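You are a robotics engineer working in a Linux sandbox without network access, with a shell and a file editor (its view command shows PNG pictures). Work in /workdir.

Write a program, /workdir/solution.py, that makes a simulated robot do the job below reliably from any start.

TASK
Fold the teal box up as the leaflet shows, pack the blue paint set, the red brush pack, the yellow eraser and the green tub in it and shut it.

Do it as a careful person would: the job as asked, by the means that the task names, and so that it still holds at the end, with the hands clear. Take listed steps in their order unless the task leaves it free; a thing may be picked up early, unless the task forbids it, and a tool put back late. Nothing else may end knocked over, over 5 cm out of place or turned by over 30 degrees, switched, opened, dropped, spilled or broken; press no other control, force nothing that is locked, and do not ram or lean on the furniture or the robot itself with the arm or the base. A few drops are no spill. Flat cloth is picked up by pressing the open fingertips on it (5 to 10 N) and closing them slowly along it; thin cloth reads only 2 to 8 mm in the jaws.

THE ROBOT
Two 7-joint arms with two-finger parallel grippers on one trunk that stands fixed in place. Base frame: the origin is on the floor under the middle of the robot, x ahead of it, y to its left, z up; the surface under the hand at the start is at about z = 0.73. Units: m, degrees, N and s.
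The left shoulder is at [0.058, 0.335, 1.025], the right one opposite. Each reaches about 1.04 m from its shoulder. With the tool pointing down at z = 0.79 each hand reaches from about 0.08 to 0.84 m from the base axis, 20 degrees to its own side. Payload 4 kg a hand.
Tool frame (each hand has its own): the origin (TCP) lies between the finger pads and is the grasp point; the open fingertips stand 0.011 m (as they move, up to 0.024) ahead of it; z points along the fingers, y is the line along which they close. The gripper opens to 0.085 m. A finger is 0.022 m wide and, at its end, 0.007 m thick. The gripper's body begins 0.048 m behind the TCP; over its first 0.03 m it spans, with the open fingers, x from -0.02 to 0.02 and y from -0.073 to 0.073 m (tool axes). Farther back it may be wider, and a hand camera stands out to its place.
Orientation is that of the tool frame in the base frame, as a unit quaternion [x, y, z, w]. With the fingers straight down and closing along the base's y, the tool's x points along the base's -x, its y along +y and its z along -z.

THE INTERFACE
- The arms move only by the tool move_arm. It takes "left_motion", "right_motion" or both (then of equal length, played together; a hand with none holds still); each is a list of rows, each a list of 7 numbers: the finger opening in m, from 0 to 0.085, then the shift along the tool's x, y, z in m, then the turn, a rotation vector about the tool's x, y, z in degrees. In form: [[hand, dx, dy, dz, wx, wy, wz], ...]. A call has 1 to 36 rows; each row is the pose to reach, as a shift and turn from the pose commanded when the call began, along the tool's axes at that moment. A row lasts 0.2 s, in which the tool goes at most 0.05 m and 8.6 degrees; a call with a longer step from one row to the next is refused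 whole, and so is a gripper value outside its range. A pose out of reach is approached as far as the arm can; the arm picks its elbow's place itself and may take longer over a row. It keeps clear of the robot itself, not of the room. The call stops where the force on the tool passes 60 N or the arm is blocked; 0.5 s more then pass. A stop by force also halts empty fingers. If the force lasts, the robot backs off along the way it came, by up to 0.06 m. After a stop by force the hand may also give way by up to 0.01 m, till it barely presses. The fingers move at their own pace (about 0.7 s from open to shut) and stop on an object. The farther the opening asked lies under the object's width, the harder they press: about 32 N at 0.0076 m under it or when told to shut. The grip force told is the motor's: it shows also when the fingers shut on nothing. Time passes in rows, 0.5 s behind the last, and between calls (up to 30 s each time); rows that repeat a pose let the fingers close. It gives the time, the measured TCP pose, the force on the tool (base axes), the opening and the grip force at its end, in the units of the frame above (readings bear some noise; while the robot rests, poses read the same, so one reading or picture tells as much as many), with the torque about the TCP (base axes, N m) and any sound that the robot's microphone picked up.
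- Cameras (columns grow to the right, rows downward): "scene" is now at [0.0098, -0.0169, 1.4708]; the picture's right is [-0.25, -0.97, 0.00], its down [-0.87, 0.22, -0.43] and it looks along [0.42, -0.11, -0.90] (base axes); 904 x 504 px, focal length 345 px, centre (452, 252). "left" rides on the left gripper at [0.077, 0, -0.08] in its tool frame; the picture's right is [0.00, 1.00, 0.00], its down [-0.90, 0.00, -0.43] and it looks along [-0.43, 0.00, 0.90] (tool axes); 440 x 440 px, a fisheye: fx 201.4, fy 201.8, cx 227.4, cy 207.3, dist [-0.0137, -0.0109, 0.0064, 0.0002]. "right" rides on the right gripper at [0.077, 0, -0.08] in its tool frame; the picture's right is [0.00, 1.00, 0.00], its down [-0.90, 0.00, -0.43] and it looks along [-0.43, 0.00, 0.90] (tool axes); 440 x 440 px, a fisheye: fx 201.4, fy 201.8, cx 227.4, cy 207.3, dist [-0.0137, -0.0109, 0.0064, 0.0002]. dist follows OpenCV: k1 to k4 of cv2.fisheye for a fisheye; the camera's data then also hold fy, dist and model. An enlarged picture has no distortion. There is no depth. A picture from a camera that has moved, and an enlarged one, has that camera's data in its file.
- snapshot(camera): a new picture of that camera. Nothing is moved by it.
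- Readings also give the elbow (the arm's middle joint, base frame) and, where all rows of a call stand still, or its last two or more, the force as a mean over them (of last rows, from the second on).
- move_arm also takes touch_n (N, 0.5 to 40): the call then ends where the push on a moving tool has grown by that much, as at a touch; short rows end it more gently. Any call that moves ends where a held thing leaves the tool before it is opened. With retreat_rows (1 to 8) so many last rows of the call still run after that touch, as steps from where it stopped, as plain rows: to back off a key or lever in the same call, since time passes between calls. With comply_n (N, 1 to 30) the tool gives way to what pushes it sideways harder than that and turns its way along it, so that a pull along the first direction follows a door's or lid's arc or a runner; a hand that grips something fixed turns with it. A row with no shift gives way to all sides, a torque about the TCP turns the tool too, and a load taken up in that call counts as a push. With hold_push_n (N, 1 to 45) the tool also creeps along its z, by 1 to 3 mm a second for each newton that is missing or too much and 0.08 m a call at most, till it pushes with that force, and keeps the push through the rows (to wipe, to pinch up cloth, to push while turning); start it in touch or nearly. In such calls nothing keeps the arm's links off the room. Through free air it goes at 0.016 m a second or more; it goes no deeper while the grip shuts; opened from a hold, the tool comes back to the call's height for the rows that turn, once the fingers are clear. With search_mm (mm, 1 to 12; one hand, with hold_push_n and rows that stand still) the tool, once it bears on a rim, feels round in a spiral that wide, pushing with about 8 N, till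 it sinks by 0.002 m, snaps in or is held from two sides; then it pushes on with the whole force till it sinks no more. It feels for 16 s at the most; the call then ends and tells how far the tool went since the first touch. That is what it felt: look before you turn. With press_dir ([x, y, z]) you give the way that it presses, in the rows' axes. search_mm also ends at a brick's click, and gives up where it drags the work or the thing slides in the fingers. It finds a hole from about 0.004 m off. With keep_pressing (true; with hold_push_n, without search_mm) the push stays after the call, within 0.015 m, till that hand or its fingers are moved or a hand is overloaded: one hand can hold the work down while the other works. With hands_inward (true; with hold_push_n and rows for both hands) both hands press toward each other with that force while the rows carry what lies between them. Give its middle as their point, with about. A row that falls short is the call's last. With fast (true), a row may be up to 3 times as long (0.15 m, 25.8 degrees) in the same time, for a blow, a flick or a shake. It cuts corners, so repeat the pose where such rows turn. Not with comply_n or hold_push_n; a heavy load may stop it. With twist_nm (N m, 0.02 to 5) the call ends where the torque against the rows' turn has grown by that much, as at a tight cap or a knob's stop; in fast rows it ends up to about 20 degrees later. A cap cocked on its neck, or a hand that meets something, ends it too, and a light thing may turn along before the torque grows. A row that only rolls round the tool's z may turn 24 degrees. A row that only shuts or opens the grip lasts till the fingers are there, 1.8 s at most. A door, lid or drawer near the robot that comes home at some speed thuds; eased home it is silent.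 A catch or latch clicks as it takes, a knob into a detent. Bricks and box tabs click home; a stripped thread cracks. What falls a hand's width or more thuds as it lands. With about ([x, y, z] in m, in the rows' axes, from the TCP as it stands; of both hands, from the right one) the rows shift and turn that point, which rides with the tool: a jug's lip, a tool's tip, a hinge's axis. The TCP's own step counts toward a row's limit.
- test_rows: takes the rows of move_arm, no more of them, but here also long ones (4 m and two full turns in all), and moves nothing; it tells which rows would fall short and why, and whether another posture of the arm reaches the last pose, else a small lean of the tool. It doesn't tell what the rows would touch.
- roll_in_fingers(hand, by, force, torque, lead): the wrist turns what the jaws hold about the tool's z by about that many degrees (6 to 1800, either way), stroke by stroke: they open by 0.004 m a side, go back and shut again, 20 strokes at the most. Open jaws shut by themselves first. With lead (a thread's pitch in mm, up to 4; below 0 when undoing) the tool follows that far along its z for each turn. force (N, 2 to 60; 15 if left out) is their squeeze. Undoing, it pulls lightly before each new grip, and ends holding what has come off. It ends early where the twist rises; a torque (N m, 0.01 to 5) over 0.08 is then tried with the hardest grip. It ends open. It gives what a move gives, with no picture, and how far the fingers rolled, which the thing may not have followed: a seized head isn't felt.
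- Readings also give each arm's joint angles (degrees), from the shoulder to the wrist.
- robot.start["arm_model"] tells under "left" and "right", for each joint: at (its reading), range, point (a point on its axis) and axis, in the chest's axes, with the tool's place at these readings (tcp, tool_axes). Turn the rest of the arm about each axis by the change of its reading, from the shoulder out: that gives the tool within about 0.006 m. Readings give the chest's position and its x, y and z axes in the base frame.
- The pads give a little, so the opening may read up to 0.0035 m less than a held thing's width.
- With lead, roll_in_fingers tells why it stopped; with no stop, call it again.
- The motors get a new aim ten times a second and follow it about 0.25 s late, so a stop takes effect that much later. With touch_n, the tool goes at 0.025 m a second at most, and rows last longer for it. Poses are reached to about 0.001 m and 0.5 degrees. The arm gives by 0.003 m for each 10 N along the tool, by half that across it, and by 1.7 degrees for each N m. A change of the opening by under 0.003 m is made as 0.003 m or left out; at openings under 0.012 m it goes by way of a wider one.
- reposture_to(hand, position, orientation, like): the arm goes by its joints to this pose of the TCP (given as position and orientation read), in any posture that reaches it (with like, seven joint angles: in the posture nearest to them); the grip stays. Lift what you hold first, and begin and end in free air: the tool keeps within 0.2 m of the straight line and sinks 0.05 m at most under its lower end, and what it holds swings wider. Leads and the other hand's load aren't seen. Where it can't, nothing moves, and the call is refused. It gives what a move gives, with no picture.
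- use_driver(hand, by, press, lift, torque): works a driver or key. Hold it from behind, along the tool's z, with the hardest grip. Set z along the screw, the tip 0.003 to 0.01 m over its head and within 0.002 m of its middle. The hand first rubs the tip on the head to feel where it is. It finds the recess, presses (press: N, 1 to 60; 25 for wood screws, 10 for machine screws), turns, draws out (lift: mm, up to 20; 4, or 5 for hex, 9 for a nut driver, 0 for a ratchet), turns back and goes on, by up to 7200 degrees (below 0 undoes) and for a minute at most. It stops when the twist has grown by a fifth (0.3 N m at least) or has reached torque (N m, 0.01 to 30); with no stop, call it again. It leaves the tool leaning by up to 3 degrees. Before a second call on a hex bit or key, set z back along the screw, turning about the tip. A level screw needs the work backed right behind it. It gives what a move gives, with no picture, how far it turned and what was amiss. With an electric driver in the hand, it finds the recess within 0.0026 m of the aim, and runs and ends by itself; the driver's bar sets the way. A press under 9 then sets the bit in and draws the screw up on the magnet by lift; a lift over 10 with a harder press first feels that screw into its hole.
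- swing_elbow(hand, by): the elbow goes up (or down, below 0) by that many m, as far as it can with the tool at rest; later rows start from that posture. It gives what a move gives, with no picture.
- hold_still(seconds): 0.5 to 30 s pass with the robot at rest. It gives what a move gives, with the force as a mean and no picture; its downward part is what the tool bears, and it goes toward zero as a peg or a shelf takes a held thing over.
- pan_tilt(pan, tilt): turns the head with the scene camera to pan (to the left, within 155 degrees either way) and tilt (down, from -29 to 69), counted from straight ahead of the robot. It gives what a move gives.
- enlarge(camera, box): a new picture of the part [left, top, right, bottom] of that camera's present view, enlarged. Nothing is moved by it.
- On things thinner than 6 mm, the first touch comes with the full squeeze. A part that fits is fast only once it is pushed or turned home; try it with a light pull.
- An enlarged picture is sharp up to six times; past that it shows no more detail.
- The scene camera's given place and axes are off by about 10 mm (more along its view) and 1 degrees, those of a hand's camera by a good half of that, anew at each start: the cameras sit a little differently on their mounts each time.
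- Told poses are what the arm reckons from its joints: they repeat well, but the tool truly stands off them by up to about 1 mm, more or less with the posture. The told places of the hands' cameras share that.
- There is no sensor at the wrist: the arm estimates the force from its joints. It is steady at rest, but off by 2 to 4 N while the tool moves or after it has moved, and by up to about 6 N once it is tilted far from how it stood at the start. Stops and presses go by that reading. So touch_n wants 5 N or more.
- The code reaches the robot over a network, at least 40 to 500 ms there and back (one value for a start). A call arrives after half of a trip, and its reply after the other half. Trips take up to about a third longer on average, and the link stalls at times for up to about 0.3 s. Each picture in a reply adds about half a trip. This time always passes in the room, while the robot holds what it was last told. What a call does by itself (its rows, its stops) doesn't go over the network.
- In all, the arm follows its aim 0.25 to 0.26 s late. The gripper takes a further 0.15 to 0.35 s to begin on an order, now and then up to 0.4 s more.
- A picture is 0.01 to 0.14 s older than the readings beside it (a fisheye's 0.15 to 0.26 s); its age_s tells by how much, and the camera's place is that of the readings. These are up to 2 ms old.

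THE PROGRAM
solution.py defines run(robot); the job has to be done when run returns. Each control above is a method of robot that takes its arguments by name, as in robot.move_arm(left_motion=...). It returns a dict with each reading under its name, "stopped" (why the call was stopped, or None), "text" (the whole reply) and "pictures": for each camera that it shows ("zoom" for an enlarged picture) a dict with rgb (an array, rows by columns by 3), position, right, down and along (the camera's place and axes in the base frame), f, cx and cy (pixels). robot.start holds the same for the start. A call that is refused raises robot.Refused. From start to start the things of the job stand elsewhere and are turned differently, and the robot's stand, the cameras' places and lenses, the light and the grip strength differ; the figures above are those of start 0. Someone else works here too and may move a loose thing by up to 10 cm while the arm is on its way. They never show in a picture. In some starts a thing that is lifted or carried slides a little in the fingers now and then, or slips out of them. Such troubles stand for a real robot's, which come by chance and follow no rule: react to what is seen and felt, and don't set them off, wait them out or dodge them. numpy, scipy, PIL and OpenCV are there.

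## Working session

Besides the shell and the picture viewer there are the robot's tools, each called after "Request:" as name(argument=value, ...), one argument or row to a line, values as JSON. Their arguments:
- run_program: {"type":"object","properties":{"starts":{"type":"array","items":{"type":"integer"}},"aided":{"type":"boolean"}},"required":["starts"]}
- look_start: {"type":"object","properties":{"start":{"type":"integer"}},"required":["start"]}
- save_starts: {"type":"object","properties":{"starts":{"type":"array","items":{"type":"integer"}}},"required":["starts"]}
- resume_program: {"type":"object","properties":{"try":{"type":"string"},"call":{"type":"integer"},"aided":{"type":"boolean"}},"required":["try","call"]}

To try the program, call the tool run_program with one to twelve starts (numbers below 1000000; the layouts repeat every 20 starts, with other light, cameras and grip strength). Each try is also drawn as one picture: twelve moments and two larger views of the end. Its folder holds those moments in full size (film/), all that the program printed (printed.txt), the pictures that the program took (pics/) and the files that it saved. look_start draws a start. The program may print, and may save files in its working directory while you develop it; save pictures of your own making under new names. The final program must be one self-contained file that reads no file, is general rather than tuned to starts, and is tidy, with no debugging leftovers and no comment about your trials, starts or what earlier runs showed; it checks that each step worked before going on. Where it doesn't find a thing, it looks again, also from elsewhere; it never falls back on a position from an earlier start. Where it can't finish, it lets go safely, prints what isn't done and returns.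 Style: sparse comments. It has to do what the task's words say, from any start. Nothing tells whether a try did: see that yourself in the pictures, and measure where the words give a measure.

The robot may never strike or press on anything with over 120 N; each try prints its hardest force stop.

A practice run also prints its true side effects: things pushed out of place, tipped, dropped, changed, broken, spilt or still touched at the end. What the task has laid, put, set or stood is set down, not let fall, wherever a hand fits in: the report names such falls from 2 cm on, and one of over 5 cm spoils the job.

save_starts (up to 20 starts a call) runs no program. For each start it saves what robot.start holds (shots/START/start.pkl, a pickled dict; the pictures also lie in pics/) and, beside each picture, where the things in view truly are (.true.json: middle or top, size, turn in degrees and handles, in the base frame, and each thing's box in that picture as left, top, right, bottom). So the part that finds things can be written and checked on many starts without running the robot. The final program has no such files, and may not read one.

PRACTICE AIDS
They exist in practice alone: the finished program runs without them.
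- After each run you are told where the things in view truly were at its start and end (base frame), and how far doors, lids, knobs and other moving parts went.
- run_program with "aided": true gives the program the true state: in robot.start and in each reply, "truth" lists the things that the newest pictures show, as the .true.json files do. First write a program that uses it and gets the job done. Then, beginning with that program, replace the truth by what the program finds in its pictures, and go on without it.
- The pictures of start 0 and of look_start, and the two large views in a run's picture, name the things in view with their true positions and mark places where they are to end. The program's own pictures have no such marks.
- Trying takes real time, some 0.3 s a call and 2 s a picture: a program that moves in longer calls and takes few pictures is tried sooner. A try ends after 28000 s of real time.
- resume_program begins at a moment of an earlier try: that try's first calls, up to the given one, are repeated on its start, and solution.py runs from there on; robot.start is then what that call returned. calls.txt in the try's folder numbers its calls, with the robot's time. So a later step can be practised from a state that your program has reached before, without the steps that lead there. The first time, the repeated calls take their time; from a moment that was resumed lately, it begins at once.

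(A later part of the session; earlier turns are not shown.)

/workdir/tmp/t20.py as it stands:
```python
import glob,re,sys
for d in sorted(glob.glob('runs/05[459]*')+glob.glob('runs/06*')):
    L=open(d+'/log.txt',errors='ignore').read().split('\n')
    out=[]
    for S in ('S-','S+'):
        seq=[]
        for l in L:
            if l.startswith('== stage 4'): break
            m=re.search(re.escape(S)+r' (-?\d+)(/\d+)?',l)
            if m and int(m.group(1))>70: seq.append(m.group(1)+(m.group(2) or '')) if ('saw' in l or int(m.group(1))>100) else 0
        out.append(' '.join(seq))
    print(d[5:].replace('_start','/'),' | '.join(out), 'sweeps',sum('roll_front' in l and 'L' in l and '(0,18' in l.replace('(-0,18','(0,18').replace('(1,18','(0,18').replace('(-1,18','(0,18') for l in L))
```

Request:
run_program(
  starts=[41,47,32,36,44,46],
  aided=true,
)

```text
start 41: the program ran to its end; ended at 899 s after 363 calls; force stops 0; side effects: none; picture: runs/064_start41/film.png
truly, at the start (base frame, m): teal box middle [0.473, -0.249, 0.731], turned 142.0 degrees; blue paint set middle [0.421, 0.212, 0.752], turned 36.0 degrees; teal box inside top [0.471, -0.251, 0.733], turned 142.0 degrees; red brush pack middle [0.37, 0.283, 0.751], turned 36.0 degrees; yellow eraser middle [0.443, 0.109, 0.751], turned 36.0 degrees; green tub middle [0.512, 0.157, 0.76], turned 36.0 degrees; starter goods board middle [0.428, 0.202, 0.736], turned 36.0 degrees; teal box front wall middle [0.542, -0.161, 0.731], turned to -0.0 degrees (shut 90.0, open 0.0); teal box left side middle [0.557, -0.315, 0.731], turned to -0.0 degrees (shut 90.0, open 0.0); teal box right side middle [0.388, -0.183, 0.731], turned to -0.0 degrees (shut 90.0, open 0.0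); teal box wall top middle [0.559, -0.138, 0.731], turned to -0.0 degrees (shut 90.0, open 0.0); teal box back wall middle [0.403, -0.338, 0.731], turned to -0.0 degrees (shut 90.0, open 0.0); teal box left front ear middle [0.626, -0.226, 0.731], turned to -0.0 degrees (shut 90.0, open 0.0); teal box right front ear middle [0.457, -0.095, 0.731], turned to -0.0 degrees (shut 90.0, open 0.0); teal box inner wall middle [0.577, -0.115, 0.731], turned to -0.0 degrees (shut 90.0, open 0.0); teal box left back ear middle [0.488, -0.403, 0.731], turned to 0.0 degrees (shut 90.0, open 0.0)
truly, at the end (base frame, m): teal box middle [0.461, -0.197, 0.731], turned 178.0 degrees; blue paint set middle [0.461, -0.2, 0.743], turned -2.0 degrees; teal box inside top [0.461, -0.199, 0.733], turned 178.0 degrees; red brush pack middle [0.462, -0.257, 0.742], turned -1.0 degrees; yellow eraser middle [0.434, -0.151, 0.742], turned -2.0 degrees; green tub middle [0.49, -0.153, 0.751], turned 36.0 degrees; teal box wall top middle [0.463, -0.114, 0.782], turned to 92.1 degrees (shut 90.0, open 0.0); teal box front wall middle [0.464, -0.11, 0.757], turned to 89.4 degrees (shut 90.0, open 0.0); teal box inner wall middle [0.463, -0.117, 0.757], turned to 87.1 degrees (shut 90.0, open 0.0); teal box lid flap middle [0.463, -0.121, 0.756], turned to 88.2 degrees (shut 90.0, open 0.0); teal box right front ear middle [0.411, -0.112, 0.757], turned to 89.6 degrees (shut 90.0, open 0.0); teal box back wall middle [0.459, -0.284, 0.757], turned to 89.9 degrees (shut 90.0, open 0.0); teal box right back ear middle [0.406, -0.279, 0.757], turned to 89.6 degrees (shut 90.0, open 0.0); teal box left back ear middle [0.512, -0.282, 0.757], turned to 89.6 degrees (shut 90.0, open 0.0); teal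 box lid middle [0.461, -0.202, 0.78], turned to 92.0 degrees (shut 90.0, open 0.0); teal box left lid wing middle [0.539, -0.202, 0.76], turned to 88.3 degrees (shut 90.0, open 0.0)
truly, parts that move: teal box front wall turns from 90 (shut) to 0 (open) degrees: -0 at the start, -0.1 to 90.6 on the way, 89.4 at the end; teal box left side turns from 90 (shut) to 0 (open) degrees: -0 at the start, -0 to 157 on the way, 89.4 at the end; teal box right side turns from 90 (shut) to 0 (open) degrees: -0 at the start, -0 to 159.4 on the way, 89.4 at the end; teal box wall top turns from 90 (shut) to 0 (open) degrees: -0 at the start, -1.6 to 93.4 on the way, 92.1 at the end; teal box back wall turns from 90 (shut) to 0 (open) degrees: -0 at the start, -0.4 to 90.5 on the way, 89.9 at the end; teal box left front ear turns from 90 (shut) to 0 (open) degrees: -0 at the start, -64.5 to 149.2 on the way, 89.6 at the end; teal box right front ear turns from 90 (shut) to 0 (open) degrees: -0 at the start, -73 to 148.2 on the way, 89.6 at the end; teal box inner wall turns from 90 (shut) to 0 (open) degrees: -0 at the start, -0 to 109.1 on the way, 87.1 at the end

start 47: the program ran to its end; ended at 728 s after 383 calls; force stops 2, the hardest at 88 N; side effects: none; picture: runs/064_start47/film.png
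truly, at the start (base frame, m): teal box middle [0.497, -0.15, 0.731], turned -171.0 degrees; blue paint set middle [0.565, 0.235, 0.752], turned -163.0 degrees; teal box inside top [0.497, -0.152, 0.733], turned -171.0 degrees; red brush pack middle [0.591, 0.151, 0.751], turned -163.0 degrees; yellow eraser middle [0.576, 0.34, 0.751], turned -163.0 degrees; green tub middle [0.496, 0.315, 0.76], turned -163.0 degrees; teal box front wall middle [0.479, -0.039, 0.731], turned to -0.0 degrees (shut 90.0, open 0.0); teal box left front ear middle [0.585, -0.022, 0.731], turned to -0.0 degrees (shut 90.0, open 0.0); teal box left side middle [0.603, -0.133, 0.731], turned to -0.0 degrees (shut 90.0, open 0.0); teal box wall top middle [0.475, -0.011, 0.731], turned to -0.0 degrees (shut 90.0, open 0.0); teal box inner wall middle [0.47, 0.017, 0.731], turned to -0.0 degrees (shut 90.0, open 0.0); teal box right front ear middle [0.374, -0.056, 0.731], turned to -0.0 degrees (shut 90.0, open 0.0); starter goods board middle [0.561, 0.247, 0.736], turned -163.0 degrees; teal box right side middle [0.391, -0.167, 0.731], turned to -0.0 degrees (shut 90.0, open 0.0); teal box back wall middle [0.515, -0.261, 0.731], turned to -0.0 degrees (shut 90.0, open 0.0); teal box left back ear middle [0.621, -0.243, 0.731], turned to 0.0 degrees (shut 90.0, open 0.0)
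truly, at the end (base frame, m): teal box middle [0.498, -0.19, 0.731], turned -167.0 degrees; blue paint set middle [0.565, 0.235, 0.752], turned -163.0 degrees; teal box inside top [0.498, -0.192, 0.733], turned -167.0 degrees; red brush pack middle [0.591, 0.151, 0.751], turned -163.0 degrees; yellow eraser middle [0.576, 0.34, 0.751], turned -163.0 degrees; green tub middle [0.496, 0.315, 0.76], turned -163.0 degrees; teal box lid flap middle [0.553, -0.429, 0.903], turned to -12.9 degrees (shut 90.0, open 0.0); teal box right lid wing middle [0.459, -0.368, 0.841], turned to 87.7 degrees (shut 90.0, open 0.0); teal box lid middle [0.538, -0.364, 0.826], turned to 15.6 degrees (shut 90.0, open 0.0); teal box left lid wing middle [0.633, -0.344, 0.828], turned to 0.1 degrees (shut 90.0, open 0.0); teal box right back ear middle [0.465, -0.283, 0.757], turned to 90.9 degrees (shut 90.0, open 0.0); starter goods board middle [0.561, 0.247, 0.736], turned -163.0 degrees; teal box back wall middle [0.522, -0.295, 0.747], turned to 36.3 degrees (shut 90.0, open 0.0); teal box left back ear middle [0.568, -0.259, 0.757], turned to 90.9 degrees (shut 90.0, open 0.0); teal box right side middle [0.418, -0.208, 0.757], turned to 89.6 degrees (shut 90.0, open 0.0); teal box left side middle [0.577, -0.172, 0.757], turned to 90.0 degrees (shut 90.0, open 0.0)
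truly, parts that move: teal box front wall turns from 90 (shut) to 0 (open) degrees: -0 at the start, -0.1 to 90.9 on the way, 89.5 at the end; teal box left front ear turns from 90 (shut) to 0 (open) degrees: -0 at the start, -56.2 to 149.9 on the way, 89.6 at the end; teal box left side turns from 90 (shut) to 0 (open) degrees: -0 at the start, -0 to 154.2 on the way, 90 at the end; teal box wall top turns from 90 (shut) to 0 (open) degrees: -0 at the start, -1.8 to 95.6 on the way, 92.4 at the end; teal box inner wall turns from 90 (shut) to 0 (open) degrees: -0 at the start, -0 to 109.9 on the way, 86.8 at the end; teal box right front ear turns from 90 (shut) to 0 (open) degrees: -0 at the start, -73.5 to 157.4 on the way, 89.6 at the end; teal box right side turns from 90 (shut) to 0 (open) degrees: -0 at the start, -0 to 159.5 on the way, 89.6 at the end; teal box back wall turns from 90 (shut) to 0 (open) degrees: -0 at the start, -0.4 to 90.5 on the way, 36.3 at the end
Trouble: folding the wing
Trouble: folding the wing
Trouble: folding the wing
GAVE UP fold_lid

start 32: the program ran to its end; ended at 843 s after 357 calls; force stops 0; side effects: none; picture: runs/064_start32/film.png
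truly, at the start (base frame, m): teal box middle [0.511, -0.265, 0.731], turned -156.0 degrees; blue paint set middle [0.472, 0.223, 0.752], turned 3.0 degrees; teal box inside top [0.512, -0.267, 0.733], turned -156.0 degrees; red brush pack middle [0.467, 0.311, 0.751], turned 3.0 degrees; yellow eraser middle [0.435, 0.124, 0.751], turned 3.0 degrees; green tub middle [0.519, 0.129, 0.76], turned 3.0 degrees; teal box front wall middle [0.465, -0.163, 0.731], turned to -0.0 degrees (shut 90.0, open 0.0); teal box wall top middle [0.453, -0.137, 0.731], turned to -0.0 degrees (shut 90.0, open 0.0); teal box right side middle [0.414, -0.309, 0.731], turned to -0.0 degrees (shut 90.0, open 0.0); teal box left side middle [0.609, -0.221, 0.731], turned to -0.0 degrees (shut 90.0, open 0.0); teal box right front ear middle [0.367, -0.207, 0.731], turned to -0.0 degrees (shut 90.0, open 0.0); teal box inner wall middle [0.441, -0.111, 0.731], turned to -0.0 degrees (shut 90.0, open 0.0); teal box left front ear middle [0.562, -0.118, 0.731], turned to -0.0 degrees (shut 90.0, open 0.0); starter goods board middle [0.473, 0.211, 0.736], turned 3.0 degrees; teal box back wall middle [0.558, -0.367, 0.731], turned to -0.0 degrees (shut 90.0, open 0.0); teal box right back ear middle [0.46, -0.411, 0.731], turned to 0.0 degrees (shut 90.0, open 0.0)
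truly, at the end (base frame, m): teal box middle [0.462, -0.195, 0.731], turned 178.0 degrees; blue paint set middle [0.463, -0.196, 0.743], turned -2.0 degrees; teal box inside top [0.462, -0.196, 0.733], turned 178.0 degrees; red brush pack middle [0.459, -0.251, 0.742], turned -2.0 degrees; yellow eraser middle [0.438, -0.146, 0.742], turned -2.0 degrees; green tub middle [0.493, -0.15, 0.751], turned 0.0 degrees; teal box wall top middle [0.465, -0.111, 0.782], turned to 92.1 degrees (shut 90.0, open 0.0); teal box front wall middle [0.465, -0.108, 0.757], turned to 89.4 degrees (shut 90.0, open 0.0); teal box lid flap middle [0.465, -0.12, 0.766], turned to 88.3 degrees (shut 90.0, open 0.0); teal box inner wall middle [0.465, -0.115, 0.757], turned to 87.1 degrees (shut 90.0, open 0.0); teal box right front ear middle [0.413, -0.109, 0.757], turned to 89.6 degrees (shut 90.0, open 0.0); teal box back wall middle [0.459, -0.283, 0.757], turned to 87.4 degrees (shut 90.0, open 0.0); teal box left back ear middle [0.512, -0.28, 0.757], turned to 89.4 degrees (shut 90.0, open 0.0); teal box right back ear middle [0.406, -0.276, 0.757], turned to 89.4 degrees (shut 90.0, open 0.0); teal box lid middle [0.462, -0.202, 0.784], turned to 91.2 degrees (shut 90.0, open 0.0); teal box left lid wing middle [0.54, -0.201, 0.765], turned to 88.0 degrees (shut 90.0, open 0.0)
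truly, parts that move: teal box front wall turns from 90 (shut) to 0 (open) degrees: -0 at the start, -0.1 to 90.7 on the way, 89.4 at the end; teal box wall top turns from 90 (shut) to 0 (open) degrees: -0 at the start, -1.5 to 92.9 on the way, 92.1 at the end; teal box right side turns from 90 (shut) to 0 (open) degrees: -0 at the start, -0 to 160.2 on the way, 89.4 at the end; teal box left side turns from 90 (shut) to 0 (open) degrees: -0 at the start, -0 to 153.4 on the way, 89.4 at the end; teal box right front ear turns from 90 (shut) to 0 (open) degrees: -0 at the start, -75.5 to 150.2 on the way, 89.6 at the end; teal box inner wall turns from 90 (shut) to 0 (open) degrees: -0 at the start, -0 to 109.6 on the way, 87.1 at the end; teal box left front ear turns from 90 (shut) to 0 (open) degrees: -0 at the start, -54 to 149.5 on the way, 89.6 at the end; teal box back wall turns from 90 (shut) to 0 (open) degrees: -0 at the start, -0.6 to 90.5 on the way, 87.4 at the end

start 36: the program ran to its end; ended at 955 s after 349 calls; force stops 0; side effects: none; picture: runs/064_start36/film.png
truly, at the start (base frame, m): teal box middle [0.35, -0.144, 0.731], turned -156.0 degrees; blue paint set middle [0.463, 0.189, 0.752], turned -109.0 degrees; teal box inside top [0.351, -0.146, 0.733], turned -156.0 degrees; red brush pack middle [0.546, 0.16, 0.751], turned -109.0 degrees; yellow eraser middle [0.385, 0.261, 0.751], turned -109.0 degrees; green tub middle [0.357, 0.181, 0.76], turned -109.0 degrees; starter goods board middle [0.452, 0.193, 0.736], turned -109.0 degrees; teal box left front ear middle [0.403, 0.002, 0.731], turned to -0.0 degrees (shut 90.0, open 0.0); teal box front wall middle [0.305, -0.042, 0.731], turned to -0.0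 degrees (shut 90.0, open 0.0); teal box wall top middle [0.294, -0.015, 0.731], turned to -0.0 degrees (shut 90.0, open 0.0); teal box left side middle [0.449, -0.101, 0.731], turned to -0.0 degrees (shut 90.0, open 0.0); teal box inner wall middle [0.282, 0.011, 0.731], turned to -0.0 degrees (shut 90.0, open 0.0); teal box right front ear middle [0.207, -0.084, 0.731], turned to -0.0 degrees (shut 90.0, open 0.0); teal box right side middle [0.252, -0.188, 0.731], turned to -0.0 degrees (shut 90.0, open 0.0); teal box left back ear middle [0.493, -0.204, 0.731], turned to 0.0 degrees (shut 90.0, open 0.0); teal box back wall middle [0.396, -0.247, 0.731], turned to -0.0 degrees (shut 90.0, open 0.0)
truly, at the end (base frame, m): teal box middle [0.451, -0.192, 0.731], turned -180.0 degrees; blue paint set middle [0.452, -0.195, 0.743], turned -180.0 degrees; teal box inside top [0.451, -0.193, 0.733], turned -180.0 degrees; red brush pack middle [0.449, -0.251, 0.742], turned -179.0 degrees; yellow eraser middle [0.421, -0.145, 0.742], turned -180.0 degrees; green tub middle [0.479, -0.144, 0.751], turned -106.0 degrees; teal box wall top middle [0.45, -0.108, 0.782], turned to 91.3 degrees (shut 90.0, open 0.0); teal box front wall middle [0.45, -0.105, 0.757], turned to 89.4 degrees (shut 90.0, open 0.0); teal box inner wall middle [0.45, -0.112, 0.757], turned to 87.9 degrees (shut 90.0, open 0.0); teal box lid flap middle [0.45, -0.115, 0.756], turned to 87.9 degrees (shut 90.0, open 0.0); teal box right front ear middle [0.398, -0.108, 0.757], turned to 89.6 degrees (shut 90.0, open 0.0); teal box back wall middle [0.451, -0.278, 0.757], turned to 89.7 degrees (shut 90.0, open 0.0); teal box left back ear middle [0.504, -0.275, 0.757], turned to 89.7 degrees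 (shut 90.0, open 0.0); teal box right back ear middle [0.398, -0.275, 0.757], turned to 89.8 degrees (shut 90.0, open 0.0); teal box lid middle [0.451, -0.197, 0.78], turned to 92.3 degrees (shut 90.0, open 0.0); starter goods board middle [0.452, 0.193, 0.736], turned -109.0 degrees
truly, parts that move: teal box left front ear turns from 90 (shut) to 0 (open) degrees: -0 at the start, -68.2 to 149.6 on the way, 89.6 at the end; teal box front wall turns from 90 (shut) to 0 (open) degrees: -0 at the start, -0.1 to 90.7 on the way, 89.4 at the end; teal box wall top turns from 90 (shut) to 0 (open) degrees: -0 at the start, -1.5 to 95.7 on the way, 91.3 at the end; teal box left side turns from 90 (shut) to 0 (open) degrees: -0 at the start, -0 to 157.9 on the way, 89.4 at the end; teal box inner wall turns from 90 (shut) to 0 (open) degrees: -0 at the start, -0 to 109.8 on the way, 87.9 at the end; teal box right front ear turns from 90 (shut) to 0 (open) degrees: -0 at the start, -73.2 to 149.5 on the way, 89.6 at the end; teal box right side turns from 90 (shut) to 0 (open) degrees: -0 at the start, -0 to 159.4 on the way, 89.3 at the end; teal box left back ear turns from 90 (shut) to 0 (open) degrees: 0 at the start, -68.2 to 155.2 on the way, 89.7 at the end

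start 44: the program ran to its end; ended at 826 s after 335 calls; force stops 0; side effects: none; picture: runs/064_start44/film.png
truly, at the start (base frame, m): teal box middle [0.392, -0.167, 0.731], turned 170.0 degrees; blue paint set middle [0.419, 0.258, 0.752], turned -42.0 degrees; teal box inside top [0.392, -0.168, 0.733], turned 170.0 degrees; red brush pack middle [0.478, 0.323, 0.751], turned -42.0 degrees; yellow eraser middle [0.323, 0.214, 0.751], turned -42.0 degrees; green tub middle [0.385, 0.158, 0.76], turned -42.0 degrees; starter box leaflet middle [0.669, -0.228, 0.863], turned -88.0 degrees; teal box left side middle [0.498, -0.185, 0.731], turned to -0.0 degrees (shut 90.0, open 0.0); teal box left front ear middle [0.517, -0.075, 0.731], turned to -0.0 degrees (shut 90.0, open 0.0); teal box left back ear middle [0.478, -0.295, 0.731], turned to 0.0 degrees (shut 90.0, open 0.0); teal box front wall middle [0.411, -0.056, 0.731], turned to -0.0 degrees (shut 90.0, open 0.0); teal box wall top middle [0.417, -0.028, 0.731], turned to -0.0 degrees (shut 90.0, open 0.0); teal box inner wall middle [0.421, 0.0, 0.731], turned to -0.0 degrees (shut 90.0, open 0.0); teal box back wall middle [0.372, -0.277, 0.731], turned to -0.0 degrees (shut 90.0, open 0.0); starter goods board middle [0.411, 0.249, 0.736], turned -42.0 degrees; teal box right side middle [0.286, -0.148, 0.731], turned to -0.0 degrees (shut 90.0, open 0.0)
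truly, at the end (base frame, m): teal box middle [0.386, -0.136, 0.731], turned -168.0 degrees; blue paint set middle [0.387, -0.14, 0.743], turned 12.0 degrees; teal box inside top [0.386, -0.138, 0.733], turned -168.0 degrees; red brush pack middle [0.396, -0.196, 0.742], turned 11.0 degrees; yellow eraser middle [0.349, -0.096, 0.742], turned 10.0 degrees; green tub middle [0.405, -0.085, 0.751], turned -28.0 degrees; teal box wall top middle [0.369, -0.054, 0.782], turned to 93.5 degrees (shut 90.0, open 0.0); teal box front wall middle [0.368, -0.051, 0.757], turned to 89.5 degrees (shut 90.0, open 0.0); teal box inner wall middle [0.37, -0.058, 0.757], turned to 85.7 degrees (shut 90.0, open 0.0); teal box lid flap middle [0.37, -0.062, 0.758], turned to 88.3 degrees (shut 90.0, open 0.0); teal box back wall middle [0.404, -0.221, 0.757], turned to 89.3 degrees (shut 90.0, open 0.0); teal box left back ear middle [0.455, -0.207, 0.757], turned to 89.8 degrees (shut 90.0, open 0.0); teal box right back ear middle [0.351, -0.228, 0.757], turned to 89.8 degrees (shut 90.0, open 0.0); teal box lid middle [0.387, -0.141, 0.781], turned to 91.8 degrees (shut 90.0, open 0.0); teal box right lid wing middle [0.31, -0.154, 0.761], turned to 88.0 degrees (shut 90.0, open 0.0); teal box left lid wing middle [0.462, -0.123, 0.761], turned to 87.9 degrees (shut 90.0, open 0.0)
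truly, parts that move: teal box left side turns from 90 (shut) to 0 (open) degrees: -0 at the start, -0 to 155.7 on the way, 89.6 at the end; teal box left front ear turns from 90 (shut) to 0 (open) degrees: -0 at the start, -60.1 to 150.7 on the way, 89.6 at the end; teal box left back ear turns from 90 (shut) to 0 (open) degrees: 0 at the start, -60 to 153.9 on the way, 89.8 at the end; teal box front wall turns from 90 (shut) to 0 (open) degrees: -0 at the start, -0.1 to 90.8 on the way, 89.5 at the end; teal box wall top turns from 90 (shut) to 0 (open) degrees: -0 at the start, -1.5 to 94.2 on the way, 93.5 at the end; teal box inner wall turns from 90 (shut) to 0 (open) degrees: -0 at the start, -0 to 109.4 on the way, 85.7 at the end; teal box back wall turns from 90 (shut) to 0 (open) degrees: -0 at the start, -0.8 to 90.5 on the way, 89.3 at the end; teal box right side turns from 90 (shut) to 0 (open) degrees: -0 at the start, -0 to 159.1 on the way, 89.8 at the end

start 46: the program ran to its end; ended at 818 s after 348 calls; force stops 0; side effects: none; picture: runs/064_start46/film.png
truly, at the start (base frame, m): teal box middle [0.444, -0.288, 0.731], turned 157.0 degrees; blue paint set middle [0.425, 0.16, 0.752], turned -150.0 degrees; teal box inside top [0.443, -0.289, 0.733], turned 157.0 degrees; red brush pack middle [0.469, 0.084, 0.751], turned -150.0 degrees; yellow eraser middle [0.413, 0.265, 0.751], turned -150.0 degrees; green tub middle [0.341, 0.223, 0.76], turned -150.0 degrees; teal box front wall middle [0.488, -0.185, 0.731], turned to -0.0 degrees (shut 90.0, open 0.0); teal box wall top middle [0.5, -0.158, 0.731], turned to -0.0 degrees (shut 90.0, open 0.0); teal box inner wall middle [0.511, -0.132, 0.731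], turned to -0.0 degrees (shut 90.0, open 0.0); teal box left front ear middle [0.587, -0.227, 0.731], turned to -0.0 degrees (shut 90.0, open 0.0); starter goods board middle [0.419, 0.17, 0.736], turned -150.0 degrees; teal box left side middle [0.542, -0.33, 0.731], turned to -0.0 degrees (shut 90.0, open 0.0); teal box right front ear middle [0.39, -0.142, 0.731], turned to -0.0 degrees (shut 90.0, open 0.0); teal box right side middle [0.345, -0.245, 0.731], turned to -0.0 degrees (shut 90.0, open 0.0); teal box back wall middle [0.399, -0.391, 0.731], turned to -0.0 degrees (shut 90.0, open 0.0); starter box leaflet middle [0.763, -0.068, 0.863], turned -82.0 degrees
truly, at the end (base frame, m): teal box middle [0.455, -0.209, 0.731], turned 179.0 degrees; blue paint set middle [0.456, -0.213, 0.743], turned 178.0 degrees; teal box inside top [0.455, -0.211, 0.733], turned 179.0 degrees; red brush pack middle [0.456, -0.269, 0.742], turned 179.0 degrees; yellow eraser middle [0.426, -0.163, 0.742], turned 178.0 degrees; green tub middle [0.485, -0.164, 0.751], turned -149.0 degrees; teal box wall top middle [0.457, -0.125, 0.782], turned to 92.0 degrees (shut 90.0, open 0.0); teal box front wall middle [0.457, -0.122, 0.757], turned to 89.4 degrees (shut 90.0, open 0.0); teal box lid flap middle [0.457, -0.134, 0.766], turned to 88.3 degrees (shut 90.0, open 0.0); teal box inner wall middle [0.457, -0.129, 0.757], turned to 87.2 degrees (shut 90.0, open 0.0); teal box right front ear middle [0.405, -0.124, 0.757], turned to 89.6 degrees (shut 90.0, open 0.0); teal box back wall middle [0.453, -0.297, 0.757], turned to 87.4 degrees (shut 90.0, open 0.0); teal box right back ear middle [0.4, -0.291, 0.757], turned to 89.4 degrees (shut 90.0, open 0.0); teal box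 left back ear middle [0.506, -0.294, 0.757], turned to 89.4 degrees (shut 90.0, open 0.0); teal box lid middle [0.455, -0.216, 0.785], turned to 91.1 degrees (shut 90.0, open 0.0); teal box left lid wing middle [0.532, -0.214, 0.765], turned to 88.1 degrees (shut 90.0, open 0.0)
truly, parts that move: teal box front wall turns from 90 (shut) to 0 (open) degrees: -0 at the start, -0.1 to 90.7 on the way, 89.4 at the end; teal box wall top turns from 90 (shut) to 0 (open) degrees: -0 at the start, -1.5 to 94.4 on the way, 92 at the end; teal box inner wall turns from 90 (shut) to 0 (open) degrees: -0 at the start, -0 to 108.2 on the way, 87.2 at the end; teal box left front ear turns from 90 (shut) to 0 (open) degrees: -0 at the start, -60.1 to 150.3 on the way, 89.6 at the end; teal box left side turns from 90 (shut) to 0 (open) degrees: -0 at the start, -0.1 to 155.7 on the way, 89.5 at the end; teal box right front ear turns from 90 (shut) to 0 (open) degrees: -0 at the start, -72.6 to 151.5 on the way, 89.6 at the end; teal box right side turns from 90 (shut) to 0 (open) degrees: -0 at the start, -0 to 159.3 on the way, 89.4 at the end; teal box back wall turns from 90 (shut) to 0 (open) degrees: -0 at the start, -0.6 to 90.5 on the way, 87.4 at the end
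```

```bash
cd /workdir; python3 tmp/t20.py | tail -6; awk '/== stage 2/{p=1} /== stage 3/{p=0} p' runs/064_start32/log.txt | grep -v ' snap$\| enla$' | sed 's/ t[0-9]* / /; s/^ *[0-9]* //' | cut -c1-130 | head -52
```

```text
064/32 142 151 160 156 151 90/90 86/86 87/86 90/91 | 139 146 152 151 89/89 85/85 84/83 90/90 sweeps 1
064/36 141 150 159 154 150 89/89 86/86 86/86 90/90 | 139 149 158 152 150 89/88 85/84 85/85 89/89 sweeps 2
064/41 142 150 159 155 151 89/89 86/86 85/85 90/90 | 139 147 157 154 151 89/89 85/85 85/85 90/89 sweeps 1
064/44 141 149 159 152 150 87/87 84/84 85/85 88/88 | 140 146 156 154 150 88/88 85/85 85/85 89/89 sweeps 1
064/46 142 150 159 154 149 88/88 85/85 85/85 89/89 | 139 146 156 154 151 88/88 83/83 85/85 89/89 sweeps 1
064/47 141 149 160 155 150 89/89 84/84 89/89 85/85 90/90 | 139 146 152 153 150 90/90 86/86 86/86 91/90 sweeps 2
== stage 2 fold_sides (after call 63)
bend_side:907 L2(-128,34,93.5) J7=-168 w30.0
hold:757 R40(31,-14,81.3) w50.0
hold:760 R38(31,-14,12.8) w50.0
hold:763 R38(32,-14,6.0) e(0,-0,7) F(-2,-3,20) w51.2 g5
hold:765 R38(31,-14,5.7) e(5,-0,12) F(2,-3,28) w52.0 g8
crack:891 L-6(-128,35,28.6) J7=-162 w30.0
crack:893 L-10(-118,34,4.1) e(-7,-1,3) F(-11,2,6) w30.8 g4
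crack:894 L-8(-95,36,40.9) e(-11,1,3) F(-16,4,8) w31.6 g8 R38(33,-15,5.7) e(7,-1,12) F(5,-2,23) w52.4 g8 box(4,0 y-1 t0) S- 47
crack:897 t171
crack:898 L-10(-127,35,27.7) w30.0 S- 24
bend_side:911 enla box(-1,0 y0 t0)
saw S- 24/24
bend_side:917 L-10(-127,35,33.2) w30.0
bend_side:919 L-10(-114,36,4.2) e(-2,1,0) w30.4 S- 18
bend_side:920 L-8(-89,36,33.6) e(-3,0,-1) F(-5,0,1) w30.4 g2 S- 64
bend_side:922 L-10(-38,35,29.5) e(-6,0,6) F(-11,3,11) w31.2 g5 S- 142 EF- -13 EB- -13
bend_side:928 L-10(-34,35,24.5) e(-6,0,13) F(-13,7,22) w31.2 g6 S- 151 EF- -40 EB- -40
bend_side:930 L-10(-31,35,19.3) e(-3,0,7) F(-9,4,14) w30.8 g4 S- 160 EF- -76 EB- -76
bend_side:934 L-10(-32,35,22.2) w30.4 g3 S- 156 EF- -67 EB- -67
bend_side:930 EF- -65 EB- -65
bend_side:934 L-10(-33,35,25.8) w30.4 S- 151 EF- -52 EB- -52
bend_side:930 EF- -50 EB- -50
bend_side:930 t197
bend_side:935 L-10(-87,35,83.5) w30.0 S- 90 EF- -38 EB- -38
park:747 L-10(-87,35,85.7) e(-92,-135,-25) w30.0 R40(21,-14,49.0) e(22,149,-62) w50.0 box(-3,-1 y0 t0) STOP row 3 right: held thin
park:747 L-4(0,170,109.6) w30.0 R30(0,-171,109.9) w50.0
set_elbow:212 L10(0,170,109.8) w30.0
saw S- 90/90
bend_side:907 R40(127,-36,94.2) w30.0 box(-1,-1 y0 t0)
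hold:757 L16(-20,14,81.1) w50.0
hold:760 L16(-20,14,12.5) w50.0
hold:763 L18(-19,14,6.3) e(1,-0,8) F(-0,4,11) w50.4 g2
hold:765 L18(-18,14,6.1) e(0,-1,21) F(-5,12,32) w52.8 g11
crack:891 R40(128,-35,28.3) w30.0
crack:893 R38(116,-34,3.7) e(5,1,3) F(9,-1,3) w30.8 g3
crack:894 R36(93,-37,43.8) e(8,-2,6) F(13,-3,8) w31.2 g5 box(-2,-2 y-1 t0) S+ 53
crack:897 t227
crack:898 R38(127,-35,28.0) w30.0 S+ 27
bend_side:911 enla box(-1,-0 y-0 t0)
saw S+ 27/27
bend_side:917 R38(127,-35,33.3) w30.0
bend_side:919 R38(112,-35,4.5) w30.0 S+ 18
bend_side:920 R38(87,-35,34.6) F(6,0,-1) w30.4 g2 S+ 63
bend_side:922 R36(37,-35,31.8) e(4,-0,7) F(8,-2,14) w30.4 S+ 139 EB+ -6 EF+ -6
bend_side:928 R36(38,-35,24.7) e(9,-0,10) F(10,-2,20) w31.6 g5 S+ 146 EB+ -24 EF+ -24
bend_side:930 R36(35,-35,22.0) e(6,-0,8) F(6,-1,16) w31.2 g3 S+ 152 EB+ -49 EF+ -49
bend_side:934 R38(33,-35,22.7) e(3,-0,5) F(4,-0,13) w30.8 EB+ -53 EF+ -53
bend_side:930 t245
bend_side:934 R38(32,-35,24.7) e(2,-0,4) F(3,-1,9) w30.4 EB+ -50 EF+ -50
bend_side:930 S+ 151 EB+ -48 EF+ -48
bend_side:934 R38(33,-35,25.2) e(2,-0,4) F(3,-1,10) w30.4
```

```bash
cd /workdir && for r in 32 46 41; do awk '/== stage 8/{p=1} p' runs/064_start$r/log.txt | grep -v ' snap$\| enla$\| t[0-9]*$\|stand_by\|set_elbow' | sed 's/ t[0-9]* / /; s/^ *[0-9]* //; s/ w[0-9.]*//g; s/ g[0-9]*//g' | cut -c1-120 | grep -v 'shut:13[23][0-9] R.*(-\?[01],-\(209\|139\|340\)'; done
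```

```text
== stage 8 shut (after call 326)
saw S- 90/90 S+ 90/90
ease_side:1314 L30(-80,-4,34.7)
ease_side:1315 L30(-80,-4,34.0) e(1,1,-2) box(2,-1 y-0 t0)
ease_side:1316 L30(-81,-5,109.2)
ease_side:1314 L30(80,-5,35.4)
ease_side:1315 L30(80,-4,35.6) box(-1,-1 y-0 t0)
ease_side:1316 L-90(81,-5,109.6) box(1,-1 y-0 t0) B10
saw B 11/10 L 19/20 P 73/72 W- 89/88 W+ 88/88
shut:1333 L14(0,98,32.1) R20(-0,-341,68.9) box(-1,-1 y0 t0)
shut:1335 R18(-0,-210,160.6) box(-1,1 y0 t0) L31
shut:1338 R18(-0,-93,58.4) B88
shut:1341 R30(0,-30,77.8) e(0,-1,2) L67 B90
shut:1346 L8(-0,81,143.0)
shut:1347 L8(0,71,105.0)
shut:1348 R24(-0,-100,26.7) L64
shut:1350 L10(0,46,67.3) B86 P92 EB+ 89 L82 EB- 89
shut:1351 L10(0,84,41.9) B90 P89 L91
shut:1353 L8(-1,191,158.3) R18(-0,-230,148.0) B87
saw B 86/87 L 91/91
:0 box(-1,-1 y0 t0)
END 0.5 B 87.4 L 91.2 P 88.3 W- 88.0 W+ 88.0 S- 89.4 S+ 89.4 lid z 54.0
END 30 B 87.4 L 91.2 P 88.3 W- 88.0 W+ 88.0 S- 89.4 S+ 89.4 lid z 54.0
== stage 8 shut (after call 322)
saw S- 90/90 S+ 90/90
ease_side:1314 L32(-82,-5,36.0)
ease_side:1315 L32(-82,-4,35.1)
ease_side:1316 L32(-82,-4,109.8) box(-3,1 y0 t0)
saw B 13/12 L 17/17 P 73/73 W- 89/88 W+ 88/88
shut:1333 L20(-1,98,31.0) R14(-0,-342,69.8) box(-1,0 y1 t0)
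shut:1335 R12(-0,-210,160.4) L29
shut:1338 R12(-1,-94,58.6) B90
shut:1341 R22(-0,-30,77.7) L68
shut:1346 L16(0,81,141.9)
shut:1347 L16(-1,70,104.3)
shut:1348 R16(-1,-99,26.5) L65
shut:1350 L18(-0,45,67.1) B86 P94 L82 EB- 89 EB+ 89
shut:1351 L18(-0,83,41.5) box(-1,2 y1 t0) B90 P89 L91
shut:1353 L16(0,191,157.4) R10(-0,-231,148.4) B87
saw B 86/87 L 91/91
:0 box(-0,0 y1 t0)
END 0.5 B 87.4 L 91.1 P 88.3 W- 88.1 W+ 88.1 S- 89.4 S+ 89.5 lid z 55.0
END 30 B 87.4 L 91.1 P 88.3 W- 88.1 W+ 88.1 S- 89.4 S+ 89.5 lid z 55.0
== stage 8 shut (after call 331)
saw S- 90/90 S+ 90/90
ease_side:1314 L30(-82,-5,34.1) e(-0,0,-2)
ease_side:1315 L30(-82,-5,33.9) e(-0,0,-2)
ease_side:1316 L30(-82,-5,107.8) e(-0,0,-2)
ease_side:1314 L28(81,-5,35.7)
ease_side:1315 L28(81,-5,35.2)
ease_side:1316 L-90(80,-4,107.2) e(-2,1,-3) B10
saw B 10/10 L 20/20 P 73/72 W- 89/88 W+ 88/88
shut:1333 L20(-1,97,31.4) R10(-0,-341,67.1)
shut:1335 R8(-1,-210,159.9) L32
shut:1338 R10(-1,-93,58.2) B90
shut:1341 R20(-0,-29,76.5) F(-2,-2,5) L69
shut:1346 L16(0,81,143.1)
shut:1347 L16(-1,71,104.4)
shut:1348 R14(-0,-99,26.2) L66
shut:1350 L16(0,46,68.0) B86 P95 L82 EB- 89 EB+ 89
shut:1351 L16(-0,84,41.3) box(-0,2 y-0 t0) B90 P88 L92
shut:1353 L16(-1,192,157.5) R8(-1,-231,148.2)
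saw B 88/90 L 94/92
:0 box(1,-1 y-0 t0)
END 0.5 B 89.9 L 92.0 P 88.2 W- 87.7 W+ 88.3 S- 89.4 S+ 89.4 lid z 50.0
END 30 B 89.9 L 92.0 P 88.2 W- 87.7 W+ 88.3 S- 89.4 S+ 89.4 lid z 50.0
```

```bash
cd /workdir; ls; ls src; wc -l src/*.py
```

```text
__pycache__
dev
fl.sh
last.sh
lg.sh
log.txt
pics
runs
sheet.py
shots
solution.py
src
start0
sum.sh
tmp
a_core.py
b_model.py
c_eyes.py
c_view.py
d_job.py
e_run.py
mk.py
t_truth.py
z_dev.py
  212 src/a_core.py
  103 src/b_model.py
  116 src/c_eyes.py
  168 src/c_view.py
  758 src/d_job.py
   30 src/e_run.py
   11 src/mk.py
   56 src/t_truth.py
  159 src/z_dev.py
 1613 total
```

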